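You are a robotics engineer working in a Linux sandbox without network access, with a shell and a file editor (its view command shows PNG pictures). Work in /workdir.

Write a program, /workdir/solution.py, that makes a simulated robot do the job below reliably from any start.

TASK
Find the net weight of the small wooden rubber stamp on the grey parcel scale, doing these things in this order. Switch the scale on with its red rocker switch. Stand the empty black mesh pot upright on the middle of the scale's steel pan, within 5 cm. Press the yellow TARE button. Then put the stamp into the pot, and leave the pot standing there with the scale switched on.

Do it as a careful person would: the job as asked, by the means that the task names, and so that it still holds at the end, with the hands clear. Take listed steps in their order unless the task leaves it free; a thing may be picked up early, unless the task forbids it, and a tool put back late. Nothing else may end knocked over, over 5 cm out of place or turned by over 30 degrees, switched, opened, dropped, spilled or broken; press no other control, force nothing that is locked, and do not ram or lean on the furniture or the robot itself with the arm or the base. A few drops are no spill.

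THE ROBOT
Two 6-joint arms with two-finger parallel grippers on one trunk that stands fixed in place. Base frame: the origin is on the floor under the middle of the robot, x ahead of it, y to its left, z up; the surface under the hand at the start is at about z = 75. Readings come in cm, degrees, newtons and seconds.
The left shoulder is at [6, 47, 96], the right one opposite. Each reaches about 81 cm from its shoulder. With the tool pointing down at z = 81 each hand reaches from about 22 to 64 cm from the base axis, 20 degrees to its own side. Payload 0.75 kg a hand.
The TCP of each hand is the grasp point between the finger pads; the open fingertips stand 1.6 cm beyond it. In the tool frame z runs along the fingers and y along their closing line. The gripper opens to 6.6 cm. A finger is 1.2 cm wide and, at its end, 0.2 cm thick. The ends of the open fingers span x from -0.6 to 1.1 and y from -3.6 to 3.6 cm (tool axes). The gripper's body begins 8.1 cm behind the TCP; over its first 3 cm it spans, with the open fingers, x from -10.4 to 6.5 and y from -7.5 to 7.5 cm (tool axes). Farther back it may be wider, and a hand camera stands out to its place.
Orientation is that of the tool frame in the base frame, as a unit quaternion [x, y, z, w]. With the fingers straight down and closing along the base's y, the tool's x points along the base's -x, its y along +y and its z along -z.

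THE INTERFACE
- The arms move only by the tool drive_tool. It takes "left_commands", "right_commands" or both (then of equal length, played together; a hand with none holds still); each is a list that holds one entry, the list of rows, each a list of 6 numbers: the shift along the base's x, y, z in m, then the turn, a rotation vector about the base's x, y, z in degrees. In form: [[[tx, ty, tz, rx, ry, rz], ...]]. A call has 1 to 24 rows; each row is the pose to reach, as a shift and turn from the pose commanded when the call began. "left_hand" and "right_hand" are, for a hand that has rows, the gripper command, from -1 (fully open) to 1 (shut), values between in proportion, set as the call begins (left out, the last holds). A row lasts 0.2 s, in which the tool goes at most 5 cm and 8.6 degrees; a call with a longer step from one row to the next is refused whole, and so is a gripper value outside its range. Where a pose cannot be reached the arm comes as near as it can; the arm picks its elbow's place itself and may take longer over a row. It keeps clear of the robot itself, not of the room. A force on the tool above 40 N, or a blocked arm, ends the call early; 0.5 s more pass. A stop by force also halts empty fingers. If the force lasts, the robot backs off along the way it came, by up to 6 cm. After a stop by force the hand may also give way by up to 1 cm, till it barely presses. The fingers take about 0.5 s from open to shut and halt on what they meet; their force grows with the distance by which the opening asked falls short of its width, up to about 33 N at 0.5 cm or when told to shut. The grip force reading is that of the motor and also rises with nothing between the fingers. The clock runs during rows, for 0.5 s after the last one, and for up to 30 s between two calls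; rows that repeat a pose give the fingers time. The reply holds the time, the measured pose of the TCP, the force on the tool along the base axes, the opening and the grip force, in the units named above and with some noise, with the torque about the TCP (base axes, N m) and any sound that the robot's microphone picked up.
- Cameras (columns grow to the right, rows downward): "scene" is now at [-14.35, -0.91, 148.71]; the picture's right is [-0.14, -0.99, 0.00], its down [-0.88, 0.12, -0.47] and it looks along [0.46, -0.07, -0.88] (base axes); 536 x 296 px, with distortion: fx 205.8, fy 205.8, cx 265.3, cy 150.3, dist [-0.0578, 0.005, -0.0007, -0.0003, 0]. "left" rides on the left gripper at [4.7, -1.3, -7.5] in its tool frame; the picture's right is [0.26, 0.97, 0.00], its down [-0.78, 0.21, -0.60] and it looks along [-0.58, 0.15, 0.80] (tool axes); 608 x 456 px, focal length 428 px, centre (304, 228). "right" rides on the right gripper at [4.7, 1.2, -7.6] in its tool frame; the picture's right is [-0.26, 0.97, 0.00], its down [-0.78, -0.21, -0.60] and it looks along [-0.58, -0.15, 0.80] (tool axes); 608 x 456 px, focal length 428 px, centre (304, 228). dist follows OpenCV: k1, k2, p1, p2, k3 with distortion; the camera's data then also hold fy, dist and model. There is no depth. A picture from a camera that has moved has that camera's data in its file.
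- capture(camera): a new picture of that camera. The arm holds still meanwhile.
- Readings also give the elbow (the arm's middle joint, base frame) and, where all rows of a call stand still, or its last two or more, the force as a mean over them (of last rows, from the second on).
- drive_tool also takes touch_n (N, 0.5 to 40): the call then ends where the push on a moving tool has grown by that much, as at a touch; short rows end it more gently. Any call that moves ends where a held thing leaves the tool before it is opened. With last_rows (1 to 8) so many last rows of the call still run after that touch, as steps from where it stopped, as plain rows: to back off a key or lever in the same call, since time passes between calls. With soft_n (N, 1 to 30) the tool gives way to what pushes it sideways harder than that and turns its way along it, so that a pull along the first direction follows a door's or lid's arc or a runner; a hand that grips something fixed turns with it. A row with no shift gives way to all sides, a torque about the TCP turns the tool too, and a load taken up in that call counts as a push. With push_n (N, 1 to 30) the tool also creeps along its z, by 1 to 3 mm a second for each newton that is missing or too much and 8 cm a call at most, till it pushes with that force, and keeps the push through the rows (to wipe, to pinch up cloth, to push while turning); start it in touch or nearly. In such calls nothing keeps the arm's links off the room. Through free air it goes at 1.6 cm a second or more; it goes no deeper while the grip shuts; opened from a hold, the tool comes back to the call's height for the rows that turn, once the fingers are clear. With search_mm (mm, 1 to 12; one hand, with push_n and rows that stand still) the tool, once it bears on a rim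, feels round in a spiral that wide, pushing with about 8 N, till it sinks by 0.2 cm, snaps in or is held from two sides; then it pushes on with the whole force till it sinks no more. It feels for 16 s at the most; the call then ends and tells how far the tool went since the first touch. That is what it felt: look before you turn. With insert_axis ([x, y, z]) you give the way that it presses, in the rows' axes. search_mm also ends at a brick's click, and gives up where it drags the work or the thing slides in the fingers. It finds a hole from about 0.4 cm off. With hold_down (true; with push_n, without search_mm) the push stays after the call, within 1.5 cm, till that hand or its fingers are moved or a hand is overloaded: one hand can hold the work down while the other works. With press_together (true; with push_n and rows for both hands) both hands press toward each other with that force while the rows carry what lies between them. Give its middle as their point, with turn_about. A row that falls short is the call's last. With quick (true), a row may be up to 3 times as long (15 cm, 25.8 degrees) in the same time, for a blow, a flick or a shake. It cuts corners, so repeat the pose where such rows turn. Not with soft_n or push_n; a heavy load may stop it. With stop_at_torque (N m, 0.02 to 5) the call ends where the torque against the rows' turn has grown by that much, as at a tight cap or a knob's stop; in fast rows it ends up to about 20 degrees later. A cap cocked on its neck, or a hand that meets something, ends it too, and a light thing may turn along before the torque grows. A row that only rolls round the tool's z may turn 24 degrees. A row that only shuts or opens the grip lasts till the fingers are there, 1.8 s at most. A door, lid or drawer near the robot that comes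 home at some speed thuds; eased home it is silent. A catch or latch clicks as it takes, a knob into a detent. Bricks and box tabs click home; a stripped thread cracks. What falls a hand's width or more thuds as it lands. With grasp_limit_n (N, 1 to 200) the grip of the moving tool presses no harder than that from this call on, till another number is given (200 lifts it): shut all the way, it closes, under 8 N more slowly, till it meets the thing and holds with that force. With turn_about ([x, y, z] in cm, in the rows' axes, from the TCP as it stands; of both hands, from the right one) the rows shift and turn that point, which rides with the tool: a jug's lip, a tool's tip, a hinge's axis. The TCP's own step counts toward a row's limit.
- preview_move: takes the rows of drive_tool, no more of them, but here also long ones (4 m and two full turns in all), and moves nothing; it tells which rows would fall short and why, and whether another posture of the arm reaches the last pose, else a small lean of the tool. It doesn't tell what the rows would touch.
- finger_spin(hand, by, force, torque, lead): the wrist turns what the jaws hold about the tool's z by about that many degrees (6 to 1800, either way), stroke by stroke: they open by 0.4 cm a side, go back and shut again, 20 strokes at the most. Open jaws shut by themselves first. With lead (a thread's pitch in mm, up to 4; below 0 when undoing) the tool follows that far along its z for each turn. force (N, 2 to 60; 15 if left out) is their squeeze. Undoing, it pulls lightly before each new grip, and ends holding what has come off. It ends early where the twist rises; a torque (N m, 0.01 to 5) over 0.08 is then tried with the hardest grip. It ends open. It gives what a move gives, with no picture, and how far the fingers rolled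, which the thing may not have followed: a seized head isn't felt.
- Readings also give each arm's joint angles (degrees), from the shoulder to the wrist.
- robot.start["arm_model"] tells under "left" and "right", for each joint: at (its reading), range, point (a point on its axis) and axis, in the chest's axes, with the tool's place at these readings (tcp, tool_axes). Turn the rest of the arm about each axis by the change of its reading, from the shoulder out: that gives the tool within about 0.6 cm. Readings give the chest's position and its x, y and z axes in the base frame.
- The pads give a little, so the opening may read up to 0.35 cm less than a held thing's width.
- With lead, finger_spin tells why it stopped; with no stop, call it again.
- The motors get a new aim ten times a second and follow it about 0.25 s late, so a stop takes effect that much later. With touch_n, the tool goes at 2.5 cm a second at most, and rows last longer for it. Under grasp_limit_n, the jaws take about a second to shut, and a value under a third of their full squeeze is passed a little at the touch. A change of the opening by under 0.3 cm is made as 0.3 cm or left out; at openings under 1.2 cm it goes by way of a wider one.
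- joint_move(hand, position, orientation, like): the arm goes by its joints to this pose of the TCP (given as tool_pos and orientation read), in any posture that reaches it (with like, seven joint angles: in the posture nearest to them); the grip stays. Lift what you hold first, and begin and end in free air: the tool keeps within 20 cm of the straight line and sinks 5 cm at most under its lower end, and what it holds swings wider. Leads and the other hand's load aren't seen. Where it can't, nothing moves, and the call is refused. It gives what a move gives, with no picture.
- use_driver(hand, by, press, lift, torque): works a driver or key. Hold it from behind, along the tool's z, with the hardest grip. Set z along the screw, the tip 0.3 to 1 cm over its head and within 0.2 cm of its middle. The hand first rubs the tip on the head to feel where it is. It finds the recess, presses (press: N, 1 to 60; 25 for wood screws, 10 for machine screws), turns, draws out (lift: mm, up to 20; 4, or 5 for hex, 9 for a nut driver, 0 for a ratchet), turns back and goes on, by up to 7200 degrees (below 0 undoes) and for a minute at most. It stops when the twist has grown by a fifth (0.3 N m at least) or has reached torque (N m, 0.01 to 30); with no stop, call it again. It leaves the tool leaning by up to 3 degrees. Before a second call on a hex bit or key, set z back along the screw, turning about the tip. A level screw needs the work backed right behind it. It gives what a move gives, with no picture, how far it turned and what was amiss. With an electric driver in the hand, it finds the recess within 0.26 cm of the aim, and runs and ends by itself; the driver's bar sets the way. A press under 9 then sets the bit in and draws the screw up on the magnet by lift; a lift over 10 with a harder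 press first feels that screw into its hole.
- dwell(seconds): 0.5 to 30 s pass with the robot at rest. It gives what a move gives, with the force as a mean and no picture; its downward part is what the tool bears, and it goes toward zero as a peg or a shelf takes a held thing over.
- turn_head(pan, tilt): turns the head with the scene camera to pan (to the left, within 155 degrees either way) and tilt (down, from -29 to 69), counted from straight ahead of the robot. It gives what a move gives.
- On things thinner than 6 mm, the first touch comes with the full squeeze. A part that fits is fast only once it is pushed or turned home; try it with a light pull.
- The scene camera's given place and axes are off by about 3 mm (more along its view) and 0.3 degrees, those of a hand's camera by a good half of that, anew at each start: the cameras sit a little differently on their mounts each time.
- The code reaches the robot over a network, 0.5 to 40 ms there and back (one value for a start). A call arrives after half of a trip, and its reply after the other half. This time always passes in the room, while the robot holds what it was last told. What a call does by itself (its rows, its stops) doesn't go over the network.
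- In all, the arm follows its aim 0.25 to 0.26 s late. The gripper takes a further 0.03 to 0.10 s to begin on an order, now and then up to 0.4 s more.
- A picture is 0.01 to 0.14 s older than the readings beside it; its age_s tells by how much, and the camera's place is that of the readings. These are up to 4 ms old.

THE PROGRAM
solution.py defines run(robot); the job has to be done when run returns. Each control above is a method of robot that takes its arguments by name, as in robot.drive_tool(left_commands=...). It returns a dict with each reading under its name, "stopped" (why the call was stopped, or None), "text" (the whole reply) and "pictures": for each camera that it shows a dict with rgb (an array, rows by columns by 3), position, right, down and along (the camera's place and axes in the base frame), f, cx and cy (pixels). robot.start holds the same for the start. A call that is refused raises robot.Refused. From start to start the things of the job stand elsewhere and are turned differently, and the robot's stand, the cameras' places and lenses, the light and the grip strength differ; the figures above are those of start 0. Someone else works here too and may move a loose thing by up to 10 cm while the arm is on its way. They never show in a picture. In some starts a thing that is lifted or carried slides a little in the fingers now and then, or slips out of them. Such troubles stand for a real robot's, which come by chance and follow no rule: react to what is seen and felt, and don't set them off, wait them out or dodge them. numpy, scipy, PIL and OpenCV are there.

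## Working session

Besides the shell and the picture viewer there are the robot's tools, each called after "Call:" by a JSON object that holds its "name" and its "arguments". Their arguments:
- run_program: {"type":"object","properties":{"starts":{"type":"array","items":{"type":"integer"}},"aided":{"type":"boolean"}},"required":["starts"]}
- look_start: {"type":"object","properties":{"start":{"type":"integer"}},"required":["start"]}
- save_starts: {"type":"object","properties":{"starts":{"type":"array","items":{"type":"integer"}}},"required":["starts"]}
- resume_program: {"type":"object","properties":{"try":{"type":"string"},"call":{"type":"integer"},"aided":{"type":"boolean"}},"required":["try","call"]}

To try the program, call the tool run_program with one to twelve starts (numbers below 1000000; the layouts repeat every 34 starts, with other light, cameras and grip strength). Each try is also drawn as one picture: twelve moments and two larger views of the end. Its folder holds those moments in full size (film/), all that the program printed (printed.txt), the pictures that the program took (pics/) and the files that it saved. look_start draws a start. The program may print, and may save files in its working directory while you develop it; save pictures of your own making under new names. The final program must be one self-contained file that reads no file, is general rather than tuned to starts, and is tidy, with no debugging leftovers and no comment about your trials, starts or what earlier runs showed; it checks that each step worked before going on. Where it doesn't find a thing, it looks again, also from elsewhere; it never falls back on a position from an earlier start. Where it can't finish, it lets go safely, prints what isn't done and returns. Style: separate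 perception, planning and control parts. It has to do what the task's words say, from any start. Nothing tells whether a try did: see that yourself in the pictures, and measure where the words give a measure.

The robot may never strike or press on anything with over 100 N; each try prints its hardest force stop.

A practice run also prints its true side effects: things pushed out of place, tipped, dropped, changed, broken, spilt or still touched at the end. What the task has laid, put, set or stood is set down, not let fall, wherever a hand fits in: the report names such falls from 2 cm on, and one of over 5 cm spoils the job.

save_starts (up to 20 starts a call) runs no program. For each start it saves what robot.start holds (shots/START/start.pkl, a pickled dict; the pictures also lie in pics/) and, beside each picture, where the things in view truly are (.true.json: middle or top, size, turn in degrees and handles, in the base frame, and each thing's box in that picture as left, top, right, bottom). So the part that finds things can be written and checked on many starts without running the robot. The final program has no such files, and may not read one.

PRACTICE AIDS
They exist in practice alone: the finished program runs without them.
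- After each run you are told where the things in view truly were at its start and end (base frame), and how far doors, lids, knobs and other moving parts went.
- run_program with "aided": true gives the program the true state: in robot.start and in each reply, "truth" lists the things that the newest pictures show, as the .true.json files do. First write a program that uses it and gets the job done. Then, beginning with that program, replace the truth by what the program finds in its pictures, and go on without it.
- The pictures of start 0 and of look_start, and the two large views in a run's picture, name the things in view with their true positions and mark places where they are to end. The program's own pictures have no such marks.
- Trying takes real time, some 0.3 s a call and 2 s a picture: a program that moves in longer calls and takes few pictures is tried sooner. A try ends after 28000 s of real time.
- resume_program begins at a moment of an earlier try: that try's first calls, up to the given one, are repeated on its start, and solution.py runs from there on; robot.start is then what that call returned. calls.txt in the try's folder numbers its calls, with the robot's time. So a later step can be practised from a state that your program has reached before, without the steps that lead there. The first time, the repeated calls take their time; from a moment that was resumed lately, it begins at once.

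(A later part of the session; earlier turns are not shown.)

```bash
cd /workdir && cat src/d_plan.py
```

```text
# ---------------------------------------------------------------------------------------------
# Planning
# ---------------------------------------------------------------------------------------------

BENCH_HEIGHT = 75.0
# Shares of the arm's length from shoulder to wrist. The straighter the arm, the more force its friction reads as.
EASY_STRETCH, FULL_STRETCH = 0.91, 0.951
TRAVEL_HEIGHT = 22.0  # of the empty tool over the bench
CARRY_HEIGHT = 2.5  # of a carried thing's foot over the pan
MOST_SHIFT = 2.3  # of the pot's spot from the middle of the pan, for the sake of reach
CAMERA, CAMERA_PITCH = np.array([4.7, 0.0, -7.5]), 36.0  # a hand camera in the tool frame
KNOB_GRIP = np.array([0.3, 0.0, 0.9])  # the knob's widest place in the tool frame
GRIPPER_BODY = np.vstack([box(np.linspace(-10.4, 6.5, 6), np.linspace(-7.5, 7.5, 5), (-8.1, -11.1)),
                          box((-4, 0, 4), (-4, 0, 4), (-5.5, -15.0, -20.0))])
NO_ROOM = 1000.0  # the cost of a pose in which the gripper would touch something


class Kinematics:
    """An arm of waist, shoulder, elbow and a three-axis wrist, measured from the robot's own model."""

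    def __init__(self, model, chest):
        points = chest(model["point"])
        self.shoulder = points[1]
        self.upper_arm = np.linalg.norm(points[3] - points[1])
        self.forearm = np.linalg.norm(points[5] - points[3])
        self.hand = np.linalg.norm(chest(model["tcp"]) - points[5])

    def forearm_frame(self, waist, shoulder, elbow):
        """The wrist's place, with z along the forearm and y along the elbow's axis."""
        upper, lower = (turn(UP * waist) @ turn((0, pitch, 0)) for pitch in (shoulder, shoulder + elbow))
        return Pose(self.shoulder + self.upper_arm * upper[:, 2] + self.forearm * lower[:, 2], lower)

    def pose(self, joints):
        wrist = Rotation.from_euler("ZYZ", joints[3:], degrees=True).as_matrix()
        return self.forearm_frame(*joints[:3]) @ Pose(self.hand * wrist[:, 2], wrist)

    def stretch(self, pose):
        """The share of the arm's length that a tool pose asks for."""
        return np.linalg.norm(pose((0, 0, -self.hand)) - self.shoulder) / (self.upper_arm + self.forearm)

    def joints(self, pose):
        """The joint angles for a tool pose, elbow up. A roll of 0 has the camera toward the shoulder."""
        span = pose((0, 0, -self.hand)) - self.shoulder
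        a, b, c = self.upper_arm, self.forearm, np.linalg.norm(span)
        elbow = np.degrees(np.arccos(np.clip((c * c - a * a - b * b) / (2 * a * b), -1, 1)))
        lift = np.degrees(np.arccos(np.clip((a * a + c * c - b * b) / (2 * a * c), -1, 1)))
        arm = heading(span), angle_between(span, UP) - lift, elbow
        w = self.forearm_frame(*arm).R.T @ pose.R
        return np.array([*arm, heading(w[:, 2]), angle_between(w[:, 2], UP), heading((-w[2, 0], w[2, 1]))])

    def bearing(self, point):
        return heading(point - self.shoulder)

    def strain(self, pose):
        """0 for a pose well within the joints' ranges, and growing as it nears and passes their ends."""
        _, shoulder, elbow, twist, pitch, roll = self.joints(pose)
        stretch = self.stretch(pose)
        excess = (8 * (stretch - EASY_STRETCH), 30 * (stretch - FULL_STRETCH), shoulder - 78, elbow - 150,
                  abs(twist) - 100, 14 - pitch, (30 - pitch) / 100, pitch - 118, abs(roll) - 164)
        return float(np.maximum(excess, 0).sum())

    def leaned_into_reach(self, pose, pivot):
        """The pose, leaned about a pivot by as little as brings the wrist within reach."""
        for _ in range(6):
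            angle = np.clip(100 * (self.stretch(pose) - FULL_STRETCH), 0.0, 5.0)
            pose = pose.turned(turn(UP * self.bearing(pose.p)) @ (0, -angle, 0), pivot)
        return pose

    def raised(self, pose, height, stretch=FULL_STRETCH):
        """The pose at that height or above, drawn in toward the shoulder till it needs that stretch at most."""
        pose = pose.shifted(UP * max(height - pose.p[2], 0.0))
        inward = unit(flat(self.shoulder - pose.p))
        for _ in range(80):
            if self.stretch(pose) <= stretch:
                break
            pose = pose.shifted(0.25 * inward)
        return pose

    def path(self, start, goal, step):
        """Poses from start to goal on an arc round the waist, the tool rolling the way its joint allows."""
        def coordinates(pose):
            bearing = self.bearing(pose.p)
            local = Pose(self.shoulder, turn(UP * bearing)).inverse @ pose
            lean = turn_onto(-UP, local.R[:, 2])
            level = (turn(lean) @ tool_axes(0, 0, 0)).T @ local.R
            roll = self.joints(pose)[5]
            return np.array([bearing, *local.p, *lean, roll + wrapped(heading(level[:, 0]) - roll)])

        def pose_at(c):
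            return Pose(self.shoulder, turn(UP * c[0])) @ Pose(c[1:4], turn(c[4:7]) @ tool_axes(0, 0, c[7]))

        a, b = coordinates(start), coordinates(goal)
        turning = abs(b[0] - a[0]) + np.linalg.norm((b - a)[4:])
        count = int(max(1, np.ceil(np.linalg.norm(goal.p - start.p) / step), np.ceil(turning / min(7.5, 5 * step))))
        return [start] + [pose_at(a + (b - a) * (k + 1) / count) for k in range(count)]


def tool_axes(bearing, tilt, roll):
    """Fingers down, leaning toward a bearing. The camera is under the fingers at roll 0, over them at 180."""
    return turn(UP * bearing) @ turn((0, 180 - tilt, 0)) @ turn(UP * roll)


def gap_to_box(points, pose, corners):
    local = pose.inverse(points)
    outside = np.maximum(corners.min(0) - local, local - corners.max(0))
    return (np.linalg.norm(np.maximum(outside, 0), axis=1) + np.minimum(outside.max(1), 0)).min()


class World(dict):
    """The poses of the things, as far as they are known."""

    def _gap(self, points, ignore):
        gaps = [gap_to_box(points, pose, thing.bounds) for thing, pose in self.items() if thing is not ignore]
        return min(gaps, default=np.inf)

    def crowding(self, tool, ignore=None):
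        """By how much the gripper's body lacks a safe distance from the bench and the things."""
        points = tool(GRIPPER_BODY)
        return max(0.0, 2.5 - min(points[:, 2].min() - BENCH_HEIGHT - 2.0, self._gap(points, ignore)))

    def has_room(self, tool, opening, ignore):
        """Whether the gripper and its fingers just stay clear of the bench and the things."""
        body = tool(np.vstack([GRIPPER_BODY, finger_root(-1, opening), finger_root(1, opening)]))
        clearance = min(body[:, 2].min() - BENCH_HEIGHT, self._gap(body, ignore))
        return clearance > 1.0 and self._gap(tool(finger_edges(opening)), ignore) > 0.6

    def is_over_pan(self, point):
        return SCALE in self and (abs(self[SCALE].inverse(point)) <= PAN.corners.max(0) + 99 * UP).all()

    def ground(self, point):
        """The point of the pan or the bench that lies under a point."""
        return flat(point) + UP * (self[SCALE].p[2] if self.is_over_pan(point) else BENCH_HEIGHT)

    def bears(self, thing, pose):
        """Whether a thing in a pose rests on the pan or the bench."""
        point = thing.underside(pose)
        in_scale = gap_to_box([point + 1.2 * UP], self[SCALE], SCALE.bounds) < 0
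        return np.linalg.norm(self.ground(point) - point) < 1.0 and not in_scale

    @property
    def pot_offset(self):
        """How far the pot stands from the middle of the pan."""
        return np.linalg.norm(self[POT].p - self[SCALE].p) + 99 * (self[POT].lean > 10) if POT in self else np.inf


@dataclass
class Load:
    """A thing in a hand."""
    thing: Thing
    held: Pose  # in the tool frame
    home: np.ndarray  # a free place to set it down on
    lying: bool  # whether it is to be set down on its side


def cheapest(options):
    return min(options, key=lambda option: option[0])[1:]


def view_cost(axes):
    """A price for how far the hand camera's line of sight past the fingertips is from the vertical."""
    return (angle_between(axes @ (-0.45, 0.0, 0.89), -UP) / 25) ** 2


def fingertip(axes):
    """The point of the shut fingertips to press with, in the tool frame: toward the edge that is lower."""
    return FINGERTIP + (0.25 * np.clip(-axes[2, 0] / 0.15, -1, 1), 0.0, 0.0)


def pressing_pose(point, axes):
    return Pose(point - axes @ fingertip(axes), axes)


def plan_press(arms, world, point):
    """The arm and the tool's axes for looking at a point of the panel and pressing it."""
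    def options():
        for side, arm in arms.items():
            for tilt, roll in product(range(5, 50, 4), range(-160, 161, 20)):
                axes = tool_axes(arm.bearing(point), tilt, roll)
                contact = pressing_pose(point, axes)
                look = contact.shifted(UP * SCALE.looks[0])
                across = abs(axes[:, 0] @ world[SCALE].R[:, 0])
                cost = (tilt / 20) ** 2 + view_cost(axes) + 0.5 * across + 3 * (arm.strain(contact) + arm.strain(look))
                yield cost + 5 * (world.crowding(contact) + world.crowding(look)), side, axes
    return cheapest(options())


def plan_look(arms, world, point, near, distance, avoid=()):
    """An arm and a tool pose that show a point between the open fingers, from no line of sight in avoid."""
    clear_of_pot = POT in world and np.linalg.norm(flat(point - world[POT].p)) > POT_RADIUS

    def options():
        for side, arm in arms.items():
            for tilt, roll in product(range(-10, 50, 6), range(-160, 161, 20)):
                axes = tool_axes(arm.bearing(point), tilt, roll)
                sight = axes @ unit(np.array([-0.45, 0.0, 0.89]))
                tool = Pose(point - (distance - 9.0) * sight, axes)
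                cost = view_cost(axes) + 3 * arm.strain(tool) + 5 * world.crowding(tool)
                cost += np.linalg.norm(arm.joints(tool) - arm.joints(near[side])) / 160
                cost += np.linalg.norm(tool.p - near[side].p) / 25
                if clear_of_pot:
                    line = np.linspace(point, tool(CAMERA), 15)
                    fingers = tool(box((0,), (-5, 0, 5), (1.6, -3.0)))
                    gap = gap_to_box(np.vstack([line, fingers]), world[POT], POT.bounds)
                    cost += 3 * max(0.0, 3.0 - gap)
                yield cost + sum(4 * (angle_between(sight, line) < 14) for line in avoid), side, tool, sight
    return cheapest(options())


def plan_spot(arms, scale, pot_side, stamp_side):
    """Where to stand the pot: the middle of the pan, or a little nearer where the arms' reach is short."""
    def options():
        ticks = np.linspace(-MOST_SHIFT, MOST_SHIFT, 21)
        for shift in box(ticks, ticks, (0,)):
            if np.linalg.norm(shift) <= MOST_SHIFT:
                spot = scale.p + shift
                far = [np.linalg.norm(flat(spot - arms[side].shoulder)) for side in (stamp_side, pot_side)]
                yield max(far[0] - 58, 0) ** 2 + 0.4 * max(far[1] - 62, 0) ** 2 + 1.2 * shift @ shift, spot
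    return cheapest(options())[0]


def wall_grip(pot, axes, wall):
    """The tool's pose with the pot's wall between the fingers; wall is the sign of tool y toward that wall."""
    outward = wall * unit(flat(axes[:, 1]))
    depth = 1.5 - angle_between(axes[:, 2], -pot.R[:, 2]) / 40  # slanting fingers bear on less of the curved wall
    return Pose(pot((0, 0, POT_HEIGHT - depth)) + (POT_RADIUS - 0.1) * outward, axes)


def knob_grip(stamp, axes):
    return Pose(stamp((0, 0, KNOB_HEIGHT)) - axes @ KNOB_GRIP, axes)


def plan_transfer(arm, world, thing, grips, above):
    """A grip that suits both where a thing stands and the place above its goal.

    Each of the grips is a function of the thing's pose and the tool's axes; the result is one of the pose."""
    stands = world[thing]

    def cost_at(pose, grip, tilt, swing, heights):
        tool = grip(pose, tool_axes(arm.bearing(pose.p) + swing, tilt, 180))
        strain = sum(arm.strain(tool.shifted(UP * height)) for height in heights)
        return 3 * strain + 5 * world.crowding(tool, thing) + abs(swing) / 200

    def options():
        for grip, tilt, sign in product(grips, range(12, 37 if thing is STAMP else 31, 3), (-1, 1)):
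            swings = [sign * swing for swing in range(12, 130, 6)]
            pick, swing = min((cost_at(stands, grip, tilt, s, (0, thing.looks[0])), s) for s in swings)
            place = min(cost_at(Pose(above, np.eye(3)), grip, tilt, s, (0,)) for s in swings[:8])
            axes = tool_axes(arm.bearing(stands.p) + swing, tilt, 180)
            yield pick + place + (tilt / 22) ** 2, partial(grip, axes=axes)
    return cheapest(options())[0]


def lying_grip(pose, thing, tilt, wall=0, swing=0):
    """The tool's pose at a lying thing's knob or mouth, the fingers leaning toward its foot."""
    axes = tool_axes(heading(-pose.R[:, 2]) + swing, tilt, 0)
    return knob_grip(pose, axes) if thing is STAMP else wall_grip(pose, axes, wall)


def block_grip(stamp, end, tilt, swing):
    """The tool's pose at one end of a lying stamp's block."""
    axes = tool_axes(heading(-stamp.R[:, 2]) + swing, tilt, 0)
    return Pose(stamp((1.9 * end, 0, 0.95)) - axes @ KNOB_GRIP, axes)


def back_grip(pot, roll):
    """The open fingertips astride a lying pot, which is too wide for them to lift."""
    return Pose(pot((0, 0, 4.4)) + 3.9 * UP, tool_axes(heading(-pot.R[:, 2]), 0, roll))


def hover(thing, pose, contact, height):
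    """The tool's pose for a look from a height over its contact; drawn back and tipped to see all of a lying thing."""
    tool = contact.shifted(UP * height)
    if not is_lying(pose):
        return tool
    tool = tool.shifted(5.0 * unit(flat(tool.R[:, 0])))
    x, _, z = tool.inverse(pose(thing.middle)) - CAMERA
    return tool.turned(max(0.0, heading((z, x)) + CAMERA_PITCH) * tool.R[:, 1])


def grip_cost(arm, world, thing, pose, grip):
    """The cost of looking at a lying thing with open fingers and coming down on it with narrowed ones."""
    stops = [(hover(thing, pose, grip(pose), height), FULL_OPENING) for height in thing.looks]
    cost = 0.0
    for tool, opening in stops + [(grip(pose), NARROW_OPENING)]:
        cost += min(3 * arm.strain(tool), 100.0) + world.crowding(tool, thing) / 3
        cost += NO_ROOM * (not world.has_room(tool, opening, thing))
    return cost


def plan_righting(arm, world, thing, pose):
    """The cost and the best of the grips on a lying thing that slant enough for it to be stood up."""
    def options():
        for tilt, wall in [(35, 0)] if thing is STAMP else [(60, -1), (60, 1)]:
            grip = partial(lying_grip, thing=thing, tilt=tilt, wall=wall)
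            yield grip_cost(arm, world, thing, pose, grip), grip
    return min(options(), key=lambda option: option[0])


def awkwardness(arm, world, thing, pose):
    """The cost of standing a thing up that comes to lie about like this."""
    return sum(plan_righting(arm, world, thing, pose.turned(miss * UP, pose(thing.middle)))[0] for miss in (-12, 12))


def plan_relaying(arm, world):
    """The cost and the best of the grips from above with which to lay the stamp down another way."""
    def options():
        for tilt in range(-30, 31, 10):
            grips = [(abs(swing), partial(lying_grip, thing=STAMP, tilt=tilt, swing=swing))
                     for swing in range(-30, 31, 15)]
            grips += [(60, partial(block_grip, end=end, tilt=tilt, swing=swing))
                      for end, swing in product((-1, 1), (-90, 90))]
            for skew, grip in grips:
                yield grip_cost(arm, world, STAMP, world[STAMP], grip) + (abs(tilt) + skew) / 30, grip
    return min(options(), key=lambda option: option[0])


def plan_dragging(arm, world):
    """A grip on the lying pot's back, a shift away from the scale, and a turn after which it can be stood up."""
    pot, scale = world[POT], world[SCALE]
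    middle = pot(POT.middle)
    away = flat(middle - scale(np.clip(scale.inverse(middle), SCALE.bounds.min(0), SCALE.bounds.max(0))))
    shift = unit(away) * max(0.0, 10.0 - np.linalg.norm(away))

    def options():
        for angle in range(-150, 151, 10):
            after = pot.turned(angle * UP, middle).shifted(shift)
            cost = awkwardness(arm, world, POT, after) + abs(angle) / 150
            for grip in (partial(back_grip, roll=roll) for roll in (0, 180)):
                rolls = arm.joints(grip(pot))[5] - np.array([0, angle])
                yield cost + max(0.0, abs(rolls).max() - 150), grip, shift, angle
    return cheapest(options())


def plan_hold(arm, world, load, point, now):
    """The tool's pose that has its load over a point as it is to rest there, turned as suits the arm."""
    rest, last_roll = load.thing.rest(load.lying), arm.joints(now)[5]
    turning_price = 1 / 20 if np.linalg.norm(now(load.held.p) - point) < 5.0 else 1 / 400

    def options():
        for yaw in range(0, 360, 4):
            pose = Pose(point, turn(UP * yaw)) @ rest
            tool = pose @ load.held.inverse
            roll = arm.joints(tool)[5]
            cost = 3 * arm.strain(tool) + 5 * world.crowding(tool, load.thing) + abs(abs(roll) - 155) / 50
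            cost += turning_price * abs(roll - last_roll) + max(0.0, abs(roll - last_roll) - 170) / 4
            yield cost + (2 * awkwardness(arm, world, load.thing, pose) if load.lying else 0), tool
    return cheapest(options())[0]


def room_in_pot(pot, points):
    """The least distance from the pot's wall of those points that are under its rim."""
    local = pot.inverse(points)
    under = local[local[:, 2] < POT_HEIGHT + 0.1]
    return POT_INSIDE - np.linalg.norm(under[:, :2], axis=1).max(initial=0.0)


def plan_lowering(arm, pot, entry, held, opening):
    """The tool's lowest pose with the stamp in the pot and room for the fingers to open.

    Leaning the stamp puts the slanting fingers nearer to the middle of the pot's mouth."""
    edges = finger_edges(opening + 0.3)
    block = held(box((-3, 3), (-1.4, 1.4), (0.0, 2.0)))
    forward = unit(flat(entry.R[:, 0]))

    def options():
        for lean, shift, gap in product(range(-8, 15, 2), np.arange(-0.4, 0.61, 0.1), np.arange(0.0, 3.1, 0.1)):
            tool = entry.turned(lean * np.cross(UP, forward))
            corners = tool(block)
            tool = tool.shifted(flat(pot.p - corners.mean(0)) + shift * forward
                                + UP * (pot.p[2] + POT_FLOOR + gap - corners[:, 2].min()))
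            fall = tool(block).mean(0)[2] - 1.0 - pot.p[2] - POT_FLOOR
            lack = max(0, -room_in_pot(pot, tool(edges))) + max(0, 0.25 - room_in_pot(pot, tool(block)))
            yield fall + abs(lean) / 40 + 8 * lack + 200 * max(0, arm.stretch(tool) - FULL_STRETCH), tool, gap
    return cheapest(options())
```

```bash
cd /workdir && cat src/e_hand.py
```

```text
# ---------------------------------------------------------------------------------------------
# Control
# ---------------------------------------------------------------------------------------------

MOST_PUSH = 36.0  # N
BEARING_FORCE = 16.0  # N; more upward force than the joints' friction accounts for
JOINT_PLAY = np.array([0.18, 0.85, 0.32, 0.1, 0.25, 0.15])  # how far each joint's friction holds it behind its aim


class Setback(Exception):
    """An attempt at a step has failed; the step may be tried again."""


class Body:
    """The robot, its latest readings and its scene camera."""

    def __init__(self, robot):
        self.robot = robot
        self.readings = robot.start
        self.chest = Pose(np.array(robot.start["chest position"]), np.array(robot.start["chest axes"]).T)
        self.sounds = []
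        self.hands = {side: Hand(self, side) for side in ("left", "right")}
        self.arms = {side: hand.arm for side, hand in self.hands.items()}

    def call(self, control, **arguments):
        try:
            self.readings = getattr(self.robot, control)(**arguments)
        except self.robot.Refused as refusal:
            raise Setback(f"the robot refused a move ({refusal})")
        self.sounds += [line for line in self.readings["text"].splitlines() if line.startswith("heard")]
        return self.readings

    def heard(self, sound):
        return any(sound in line for line in self.sounds)

    def picture(self, camera):
        return self.robot.capture(camera=camera)["pictures"][camera]

    def nearest_side(self, point):
        return min(self.arms, key=lambda side: np.linalg.norm(point - self.arms[side].shoulder))

    def take_turn(self, side):
        """The hand of that side, with the other one out of its way."""
        self.hands["left" if side == "right" else "right"].park()
        return self.hands[side]

    def park(self):
        for hand in sorted(self.hands.values(), key=lambda hand: hand.tool.p[2]):
            hand.park()

    def scene(self, pan, tilt):
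        """A new view of the scene camera, with the grippers left out."""
        if not np.allclose(self.readings["head pan, tilt"], (pan, tilt), atol=1.0):
            self.call("turn_head", pan=pan, tilt=tilt)
        view = View(self.picture("scene"))
        for hand in self.hands.values():
            view.block(hand.tool(box((-10, 6.5), (-7.5, 7.5), (-8, -13))), 1)
            for side in (-1, 1):
                view.block(hand.tool(np.vstack([finger(side, hand.opening), finger_root(side, hand.opening)])), 2)
        return view


class Hand:
    """One arm with its gripper and camera.

    The joints' readings miss some degrees of sag. Each look at a thing whose upright is known updates
    a correction for that, and all poses given to or by this class are the corrected ones."""

    def __init__(self, body, side):
        self.body, self.side = body, side
        self.arm = Kinematics(body.robot.start["arm_model"][side], body.chest)
        picture = body.robot.start["pictures"][side]
        self.stated_mount = self.reading.inverse @ camera_pose(picture)
        self.mount = find_mount(picture, self.stated_mount, self.opening)
        self.correction = np.eye(3)
        self.play = np.zeros(6)
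        self.command = self.reading  # the sum of all commands; only its changes are used
        self.load = None

    def _read(self, name):
        return np.array(self.body.readings[f"{self.side}_{name}"])

    @property
    def reading(self):
        return Pose(self._read("tool_pos"), Rotation.from_quat(self._read("orientation")).as_matrix())

    @property
    def tool(self):
        return Pose(self.reading.p, self.correction @ self.reading.R)

    @property
    def opening(self):
        return float(self._read("opening"))

    @property
    def force(self):
        return self._read("wrist_force")

    def view(self):
        picture = self.body.picture(self.side)
        reading = camera_pose(picture) @ self.stated_mount.inverse
        tool = Pose(reading.p, self.correction @ reading.R)
        view = View(picture, tool @ self.mount, tool.p)
        for side in (-1, 1):
            view.block(tool(finger(side, self.opening)), 6)
            view.block(tool(finger_root(side, self.opening)), 10)
        return view

    def straighten(self, view, thing, seen):
        """Take the tilt of a resting thing, as seen, for the hand's own; return the thing's pose."""
        if thing is STAMP and is_lying(seen):  # too small to lie level on an uneven bench
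            return seen
        fix = thing.levelling(seen)
        self.correction = turn(fix) @ self.correction
        return seen.turned(fix, view.pivot)

    def _drive(self, rows, **options):
        """Drive through poses, each given as its shift and turn from the last command."""
        self.command = self.command.turned(rows[-1][3:]).shifted(rows[-1][:3])
        rows = [[float(value) for value in row * (0.01, 0.01, 0.01, 1, 1, 1)] for row in np.array(rows)]
        return self.body.call("drive_tool", **{f"{self.side}_commands": [rows]}, **options)

    def _follow(self, path, rest=2):
        """Drive along poses as they should read, each joint led by the play that its friction asks for."""
        joints, play = self.arm.joints(path[0]), self.play
        offset = self.arm.joints(self.reading) - joints
        aims = [self.arm.pose(joints + play)]
        for pose in path[1:]:
            change = wrapped(self.arm.joints(pose) - joints)
            joints = joints + change
            play = np.clip(play + 12 * JOINT_PLAY * change, -JOINT_PLAY, JOINT_PLAY)
            start, aim = aims[-1], self.arm.pose(joints + play)
            shift, rotation = aim.p - start.p, turn_vector(aim.R @ start.R.T)
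            count = int(max(np.linalg.norm(shift) / 4.5, np.linalg.norm(rotation) / 8.3)) + 1
            aims += [start.turned(rotation * k / count).shifted(shift * k / count) for k in range(1, count + 1)]
        aims += [aims[-1]] * rest
        for first in range(0, len(aims) - 1, 24):
            reply = self._drive([aims[first].step_to(aim) for aim in aims[first + 1:first + 25]])
            if reply["stopped"]:
                self.play = np.zeros(6)
                return reply["stopped"]
            if "out of reach" in reply["text"]:
                break
        self.play = np.clip(play + wrapped(joints + offset - self.arm.joints(self.reading)), -JOINT_PLAY, JOINT_PLAY)
        return None

    def _target(self, goal, pivot=None):
        target = Pose(goal.p, self.correction.T @ goal.R)
        return self.arm.leaned_into_reach(target, goal.p if pivot is None else pivot)

    def move(self, goal, within=0.5, step=2.5, pivot=None):
        """Go to a pose, and correct till the tool is within that distance of it."""
        target = self._target(goal, pivot)
        stops = 0
        for _ in range(7):
            miss = np.linalg.norm((target.p - self.reading.p) * (1.0, 1.0, 0.6))
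            if miss < within and np.linalg.norm(turn_vector(target.R @ self.reading.R.T)) < 0.6 + 3 * within:
                return
            stopped = self._follow(self.arm.path(self.reading, target, step), 4 if within < 0.3 else 2)
            if stopped and self.load and self.opening < self.load.thing.widths[0]:
                raise Setback(f"the {self.load.thing.name} has slipped out of the fingers")
            if stopped:
                stops += 1
                if stops > (2 if self.arm.stretch(self.reading) > EASY_STRETCH else 0):
                    raise Setback(f"a force has stopped the {self.side} arm")
            elif self.force[2] > BEARING_FORCE and self.reading.p[2] > target.p[2] + 0.2:
                raise Setback(f"the {self.side} hand has come down on something")
        if np.linalg.norm(target.p - self.reading.p) > within + 0.8:
            raise Setback(f"the {self.side} arm can't get to its place")

    def _over(self, pose, height, stretch=FULL_STRETCH):
        """A pose raised to that height, and drawn in to that stretch of the arm."""
        raised = self.arm.raised(Pose(pose.p, self.correction.T @ pose.R), height, stretch)
        return Pose(raised.p, pose.R)

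    def rise(self, height):
        if self.tool.p[2] < height - 1.0:
            self.move(self._over(self.tool, height), 1.5)

    def travel(self, goal, within=0.5):
        """Go to a pose by way of a height that is clear of all things, the arm well bent on the way."""
        height = BENCH_HEIGHT + TRAVEL_HEIGHT
        if np.linalg.norm(flat(goal.p - self.tool.p)) > 4 or np.linalg.norm(turn_vector(goal.R @ self.tool.R.T)) > 20:
            self.rise(height)
            for pose, stretch in ((self.tool, EASY_STRETCH), (goal, EASY_STRETCH), (goal, FULL_STRETCH)):
                self.move(self._over(pose, height, stretch), 2.0, 3.5)
        self.move(goal, within)

    def park(self):
        """Stand clear of the things and of the scene camera's view."""
        place = self.arm.shoulder + (23.0, -0.06 * self.arm.shoulder[1], 9.0)
        if np.linalg.norm(place - self.tool.p) > 4:
            self.rise(BENCH_HEIGHT + TRAVEL_HEIGHT)
            roll = np.clip(self.arm.joints(self.reading)[5], -150, 150)
            self.move(Pose(place, tool_axes(self.arm.bearing(place), 0, roll)), 3.0, 3.5)
        self.correction = np.eye(3)

    def grip(self, opening):
        """Open the fingers that wide; 0 shuts them."""
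        command = float(np.clip(1 - 2 * opening / FULL_OPENING, -1, 1))
        self._drive([[0.0] * 6] * 3, **{f"{self.side}_hand": command})

    def _sink(self, depth):
        """Step down by at most that depth, steering the tool along the vertical; yield each step's descent.

        Left to themselves, the soft joints would let the tool slide sideways as the force on it grows."""
        start = self.reading
        stopped = self._follow([start, start.shifted(-0.25 * UP)])
        for _ in range(int(4 * depth) + 30):
            height = self.reading.p[2]
            if stopped or height < start.p[2] - depth:
                return
            step = 0.6 * self.reading.step_to(start)
            step[2] = -0.25
            stopped = self._drive([step] * 3)["stopped"]
            yield height - self.reading.p[2]

    def feel_down(self, depth):
        """Step down by at most that depth; tell whether something has come to bear the tool or its load."""
        lag, friction = 0.0, 7.0
        for sunk in self._sink(depth):
            lag = max(0.0, lag + 0.22 - sunk)
            if sunk > 0.18:
                friction = max(friction, self.force[2])
            if lag > 0.9 or self.force[2] > friction + 4.0:
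                return True
        return bool(self.body.readings["stopped"])

    def drag(self, shift, angle):
        """Shift the tool and then turn it about the vertical, keeping up its push on what it bears on."""
        for step in np.concatenate([shift, 0 * UP]), np.concatenate([0 * UP, angle * UP]):
            if self._drive([step * share for share in np.linspace(0, 1, 24)])["stopped"]:
                return

    def push(self, depth):
        """Push straight down, by at most that depth, and come back the same way; tell whether something clicked."""
        command, play = self.command, self.play
        self.body.sounds.clear()
        for _ in self._sink(depth):
            if self.body.heard("click") or np.linalg.norm(self.force) > MOST_PUSH:
                break
        if not self.body.readings["stopped"]:
            way_back = self.command.step_to(command)
            self._drive([way_back * min(k / 5, 1.0) for k in range(1, 8)])
            self.play = play
        return self.body.heard("click")
```

```bash
cd /workdir && cat src/f_job.py
```

```text
HEAD_LOOKS = ((0, 50), (20, 54), (-20, 54))
HAND_LOOKS = box((50, 33), (-25, 25, 0, -48, 48), (0,))
SURE, LIKELY = 0.78, 0.6  # scores of a fit
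MOST_TILT = 13.0  # of a resting thing, as a hand sees it


class Scout:
    """Looks for the things, with the head and with the hands, and keeps the world up to date."""

    def __init__(self, body):
        self.body = body
        self.world = World()
        self.first_places = {}
        self.misses = {}  # per thing, where a hand has looked for it in vain

    def locate(self, *things):
        self.body.park()
        view = self.body.scene(*HEAD_LOOKS[0])
        for thing in things:
            last = self.world.pop(thing, None)
            self.world[thing] = self._search(thing, view, last)
            self.first_places.setdefault(thing, thing.underside(self.world[thing]))

    def _search(self, thing, view, last):
        """Look with the head; what it leaves in doubt, or shows lying, is looked at with a hand."""
        leads = []
        for look in HEAD_LOOKS:
            view = view if look == HEAD_LOOKS[0] else self.body.scene(*look)
            for fit in self._scene_fits(thing, view, last):
                missed = np.linalg.norm(fit.pose.p - self.misses.get(thing, np.inf)) < 2.0
                if fit.score > SURE and not missed and not is_lying(fit.pose):
                    return fit.pose
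                leads.append(fit)
        points = []
        for fit in sorted(leads, key=lambda fit: -fit.score):
            if fit.score > LIKELY and all(np.linalg.norm(fit.pose.p - point) > 8.0 for point in points):
                points.append(thing.underside(fit.pose))
        for point in [*points[:3], *HAND_LOOKS]:
            pose = self._search_from_above(thing, self.world.ground(point))
            if pose is not None:
                self.misses.pop(thing, None)
                return pose
        raise Setback(f"the {thing.name} can't be found")

    def _scene_fits(self, thing, view, last):
        """Fits of a thing in a scene picture: standing near its last place, standing anywhere, lying anywhere."""
        if thing is SCALE:
            pose = find_scale(view, np.array([48.0, 0.0, BENCH_HEIGHT + PAN_HEIGHT]), 26)
            yield from [Fit(pose, {}, {}, 1.0)] if pose else []
            return
        near = [(self.world.ground(last.p), 3)] if last else []
        wide = [(self.world[SCALE].p, 22)] + [(np.array([45.0, y, BENCH_HEIGHT]), 26) for y in (-25, 25)]
        for areas, lying in ((near, False), (wide, False), (wide, True)):
            fits = [fit for middle, radius in areas
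                    for fit in find_far(view, thing.shape, thing.postures(middle, lying), radius)]
            yield from sorted((fit for fit in fits if self.world.bears(thing, fit.pose)), key=lambda fit: -fit.score)

    def _search_from_above(self, thing, point):
        hand, _ = self.aim_camera(point, 33.0)
        view = hand.view()
        fit = find_at_rest(view, thing, point, 15.0)
        if fit.score > 0.7 and np.linalg.norm(thing.levelling(fit.pose)) < MOST_TILT:
            return hand.straighten(view, thing, fit.pose)
        return None

    def aim_camera(self, point, distance, avoid=()):
        """Bring a hand's camera over a point; return the hand and its line of sight."""
        near = {side: hand.tool for side, hand in self.body.hands.items()}
        side, tool, sight = plan_look(self.body.arms, self.world, point, near, distance, avoid)
        hand = self.body.take_turn(side)
        hand.travel(tool, 1.0)
        return hand, sight

    def look_at(self, hand, thing, guess, radius):
        """A hand's view of a thing near a guess, the fit in that view, and where the thing is for this hand."""
        view = hand.view()
        for part in hand.load.thing.shape if hand.load else ():
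            view.block((hand.tool @ hand.load.held)(part.corners), 6)
        fit = find_close(view, thing.shape, guess, radius)
        if fit.score < (0.4 if hand.load else LIKELY) or np.linalg.norm(thing.levelling(fit.pose)) > MOST_TILT:
            self.misses[thing] = self.world[thing].p
            raise Setback(f"the {thing.name} isn't where it was seen")
        return view, fit, hand.straighten(view, thing, fit.pose)

    def close_in(self, hand, thing, contact):
        """Come down over a thing, looking on the way; return where it is for this hand.

        contact gives the tool's pose at the thing for a pose of the thing."""
        def over(pose):
            return [hover(thing, pose, contact(pose), height) for height in thing.looks]

        hand.travel(over(self.world[thing])[0], 0.8)
        pose = self.look_at(hand, thing, self.world[thing], 3.5)[2]
        for _ in range(4):
            high, low = over(pose)
            if np.linalg.norm(flat(low.p - hand.tool.p)) > 2.5:
                hand.move(high, 0.8)
            else:
                hand.move(low, 0.25)
            pose = self.look_at(hand, thing, pose, 2.0)[2]
            if np.linalg.norm(over(pose)[1].p - hand.tool.p) < 0.8:
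                return pose
        raise Setback(f"the hand doesn't settle over the {thing.name}")

    def check_load(self, hand):
        """See whether and how a hand still holds its thing."""
        load = hand.load
        if hand.opening < load.thing.widths[0]:
            raise Setback(f"the {load.thing.name} has slipped out of the fingers")
        fit = find_held(hand.view(), load.thing.shape, hand.tool, load.held)
        if fit:
            load.held = hand.tool.inverse @ fit.pose

    def read_scale(self):
        """What the display shows, as read_digits tells it; where glare hides it, it is seen from elsewhere."""
        sights, texts = [], []
        for _ in range(4):
            hand, sight = self.aim_camera(self.world[SCALE](DISPLAY.mean(0)), 22.0, sights)
            sights.append(sight)
            view, fit, _ = self.look_at(hand, SCALE, self.world[SCALE], 3.5)
            text = read_display(view, fit.pose)
            if text or text == "" and text in texts:
                return text
            texts.append(text)
        return None

    def stamp_is_in_pot(self):
        for _ in range(2):
            pot = self.world[POT]
            hand, _ = self.aim_camera(pot((0, 0, POT_HEIGHT)), 20.0)
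            view, fit, _ = self.look_at(hand, POT, pot, 3.5)
            share = wood_in_pot(view, fit.pose)
            if share is not None:
                return share > 0.04
        raise Setback("the pot's floor can't be seen")


class Handler:
    """Presses, picks up and sets down."""

    def __init__(self, body, scout):
        self.body, self.scout, self.world = body, scout, scout.world

    def press(self, spot):
        """Press a spot of the scale's panel with the shut fingers; tell whether it clicked."""
        side, axes = plan_press(self.body.arms, self.world, self.world[SCALE](spot))
        hand = self.body.take_turn(side)
        point = self.scout.close_in(hand, SCALE, lambda scale: pressing_pose(scale(spot), axes))(spot)
        contact = pressing_pose(point, axes)
        hand.grip(0)
        hand.move(contact.shifted(UP * 1.0), 0.12, 1.0, point)
        clicked = hand.push(2.5)
        hand.move(contact.shifted(UP * 6.0), 1.5)
        hand.grip(FULL_OPENING)
        return clicked

    def pick_up(self, hand, thing, grip):
        """Grip a thing and lift it to carrying height."""
        pose = self.scout.close_in(hand, thing, grip)
        if is_lying(pose):
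            hand.grip(NARROW_OPENING)
        hand.move(grip(pose).shifted(-2.5 * is_lying(pose) * grip(pose).R[:, 2]), 0.15, 1.5)
        with suppress(Setback):
            pose = self.scout.look_at(hand, thing, pose, 1.0)[2]
        hand.move(grip(pose), 0.15, 1.5)
        held, place = hand.tool.inverse @ pose, thing.underside(pose)
        hand.grip(0)
        if not thing.widths[0] < hand.opening < thing.widths[1]:
            raise Setback(f"the fingers have missed the {thing.name}")
        hand.load = Load(thing, held, place, is_lying(pose))
        hand.move(hand.tool.shifted(UP * (self.world[SCALE].p[2] + CARRY_HEIGHT - place[2])), 1.0, 2.0)
        self.scout.check_load(hand)

    def holding_pose(self, hand, point):
        return plan_hold(hand.arm, self.world, hand.load, point, hand.reading)

    def hold_at(self, hand, point, within):
        """Carry the load till its underside is at a point."""
        hand.move(self.holding_pose(hand, point), within, 2.0, point)
        self.scout.check_load(hand)

    def set_down(self, hand, point):
        self.hold_at(hand, point + CARRY_HEIGHT * UP, 0.5)
        self.hold_at(hand, point + 1.5 * UP, 0.25)
        if not hand.feel_down(4.0):
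            raise Setback(f"nothing bears the {hand.load.thing.name}")
        self.let_go(hand, 3.6)

    def lower_into_pot(self, hand):
        """Bring the stamp over the pot, lower it to the pot's floor and let it go."""
        pot, load = self.world[POT], hand.load
        over_rim = UP * (POT_HEIGHT + 1.0)
        inward = unit(flat(hand.arm.shoulder - pot.p))
        entry = self.holding_pose(hand, pot.p + over_rim)
        hand.move(entry.shifted(10.5 * inward + CARRY_HEIGHT * UP - over_rim), 1.0, 2.0)
        hand.move(entry.shifted(10.5 * inward + 0.7 * UP), 1.0, 2.0)
        for back in (4.0, 0.0, 0.0):
            self.hold_at(hand, pot.p + over_rim + back * (inward + 0.2 * UP), 0.15 + 0.2 * back)
            pot = self.scout.look_at(hand, POT, pot, 2.5)[2]
        entry = self.holding_pose(hand, pot.p + over_rim)
        hand.move(entry.shifted(UP * -3.0), 0.15, 0.7, pot.p + over_rim - 3 * UP)
        pot = self.scout.look_at(hand, POT, pot, 1.0)[2]
        self.scout.check_load(hand)
        low, gap = plan_lowering(hand.arm, pot, entry, load.held, hand.opening)
        hand.move(low.shifted(UP * 1.5), 0.2, 0.8)
        hand.feel_down(hand.tool.p[2] - low.p[2] + gap + 1.0)
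        if hand.tool.p[2] > low.p[2] + 1.2:
            raise Setback("the stamp doesn't go down into the pot")
        self.let_go(hand, 0.6, entry)

    def let_go(self, hand, by, way_out=None):
        """Open the fingers by so much, draw back to a pose or upward, and open them fully there."""
        hand.grip(hand.opening + by)
        hand.load = None
        if way_out:
            hand.move(way_out, 1.5, 1.0)
        else:
            hand.rise(hand.tool.p[2] + 6.0)
        hand.grip(FULL_OPENING)

    def take_home(self, hand):
        """Lift a hand's load clear of everything, turn it as it is to rest, and set it down on its home."""
        load = hand.load
        past_pot = load.thing is STAMP and self.world.is_over_pan(hand.tool.p)
        height = self.world[SCALE].p[2] + CARRY_HEIGHT + (POT_HEIGHT if past_pot else 3.0)
        hand.rise(height + np.linalg.norm(load.held.p))
        low = load.home + 1.5 * UP
        hand.move(self.holding_pose(hand, low).shifted(UP * (height - low[2])), 1.0, 2.0)
        self.set_down(hand, load.home)

    def stand_up(self, hand, thing, point):
        """Stand a lying thing on a point; if it lies the wrong way for the hand to do that, only turn it."""
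        cost, grip = plan_righting(hand.arm, self.world, thing, self.world[thing])
        awkward = cost > 4.0
        if awkward and thing is POT:
            self.drag_pot(hand)
            return
        if awkward:
            cost, grip = plan_relaying(hand.arm, self.world)
        if cost >= NO_ROOM:
            raise Setback(f"the fingers have no room at the {thing.name}")
        self.pick_up(hand, thing, grip)
        hand.load.home, hand.load.lying = point, awkward
        self.take_home(hand)

    def drag_pot(self, hand):
        grip, shift, angle = plan_dragging(hand.arm, self.world)
        pot = self.scout.close_in(hand, POT, grip)
        hand.move(grip(pot).shifted(UP), 0.15, 1.5)
        if not hand.feel_down(2.5):
            raise Setback("the fingers have missed the pot")
        hand.drag(shift, angle)
        self.let_go(hand, FULL_OPENING)

    def free_hands(self):
        """Set down what a setback has left in a hand, and draw back with open fingers."""
        for hand in self.body.hands.values():
            if hand.load and hand.opening > hand.load.thing.widths[0]:
                try:
                    self.take_home(hand)
                except Setback:
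                    hand.feel_down(hand.tool.p[2] - BENCH_HEIGHT)
                    self.let_go(hand, 0.6)
            hand.load = None
            if hand.opening < FULL_OPENING - 0.3:
                hand.grip(max(hand.opening, 3.2))
                hand.rise(BENCH_HEIGHT + TRAVEL_HEIGHT)
                hand.grip(FULL_OPENING)


# How far from the middle of the pan the pot may be seen. The task allows 5, and putting the stamp in may shift it.
WELL_CENTRED, CENTRED = 3.5, 4.6
MOST_ATTEMPTS = 18


class Job:
    """The task's steps in their order, each checked before the next."""

    def __init__(self, robot):
        self.body = Body(robot)
        self.scout = Scout(self.body)
        self.handler = Handler(self.body, self.scout)
        self.world = self.scout.world
        self.switched_on = self.tared = self.stamp_lifted = self.stamp_in_pot = False
        self.weight = None
        self.placings = 0
        self.drift = {side: np.zeros(3) for side in self.body.hands}  # how far from its aim it has stood the pot

    @property
    def pot_stands(self):
        return self.world.pot_offset < (CENTRED if self.tared or self.placings > 2 else WELL_CENTRED)

    def open_steps(self):
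        steps = ((self.switched_on, self.switch_on, "switching the scale on"),
                 (self.pot_stands, self.stand_pot, "standing the pot on the middle of the pan"),
                 (self.tared, self.tare, "pressing TARE"),
                 (self.stamp_in_pot, self.put_stamp, "putting the stamp into the pot"))
        return [(step, name) for done, step, name in steps if not done]

    def switch_on(self):
        clicked = self.handler.press(ROCKER_ON)
        text = self.scout.read_scale()
        if text == "" or text is None and not clicked:
            raise Setback("the display stays dark")
        self.switched_on = True

    def stand_pot(self):
        world, body = self.world, self.body
        self.tared = self.tared and self.stamp_lifted  # an empty pot that is stood anew is tared anew
        if STAMP not in self.scout.first_places:
            self.scout.locate(STAMP)
        hand = body.take_turn(body.nearest_side(world[POT].p))
        spot = plan_spot(body.arms, world[SCALE], hand.side, body.nearest_side(self.scout.first_places[STAMP]))
        if is_lying(world[POT]):
            self.handler.stand_up(hand, POT, spot)
            return
        grips = [partial(wall_grip, wall=wall) for wall in (-1, 1)]
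        self.handler.pick_up(hand, POT, plan_transfer(hand.arm, world, POT, grips, spot + CARRY_HEIGHT * UP))
        self.handler.set_down(hand, spot - self.drift[hand.side])
        self.placings += 1
        self.scout.locate(SCALE, POT)
        if np.linalg.norm(world[POT].p - spot) < 4.0:
            self.drift[hand.side] += flat(world[POT].p - spot)
        if not self.pot_stands:
            raise Setback("the pot stands too far from the middle of the pan")

    def tare(self):
        clicked = self.handler.press(TARE)
        text = self.scout.read_scale()
        self.switched_on = text != ""
        if text != "0" and not (text is None and clicked):
            raise Setback("the display doesn't show 0")
        self.tared = True

    def put_stamp(self):
        world, body, scout = self.world, self.body, self.scout
        if not (self.stamp_lifted and scout.stamp_is_in_pot()):
            self.stamp_lifted = False
            scout.locate(STAMP)
            hand = body.take_turn(body.nearest_side(world[STAMP].p))
            if is_lying(world[STAMP]):
                vacated = scout.first_places[STAMP], scout.first_places[POT]
                self.handler.stand_up(hand, STAMP, min(vacated, key=lambda p: np.linalg.norm(p - hand.arm.shoulder)))
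                return
            grip = plan_transfer(hand.arm, world, STAMP, [knob_grip], world[POT].p + UP * (POT_HEIGHT + 1.0))
            self.handler.pick_up(hand, STAMP, grip)
            self.stamp_lifted = True
            self.handler.lower_into_pot(hand)
            if not scout.stamp_is_in_pot():
                raise Setback("the stamp isn't in the pot")
        self.stamp_in_pot = True
        self.weight = scout.read_scale()

    def attempt_next_step(self):
        """Clear the hands, see how things stand and try the first open step; tell whether the job is done."""
        self.handler.free_hands()
        self.scout.locate(SCALE, POT)
        for step, _ in self.open_steps():
            step()
            return False
        return True

    def withdraw(self):
        self.handler.free_hands()
        self.body.park()
        return True

    def run(self):
        persist(self.attempt_next_step, MOST_ATTEMPTS)
        persist(self.withdraw, 3)
        for _, name in self.open_steps():
            print(f"Not done: {name}.")
        if self.weight:
            print(f"The stamp's net weight is {self.weight} g.")


def persist(action, attempts):
    """Repeat an action, through setbacks, till it tells that it is done."""
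    for _ in range(attempts):
        try:
            if action():
                return
        except Setback as setback:
            print(f"Setback: {setback}.")


def run(robot):
    Job(robot).run()
```

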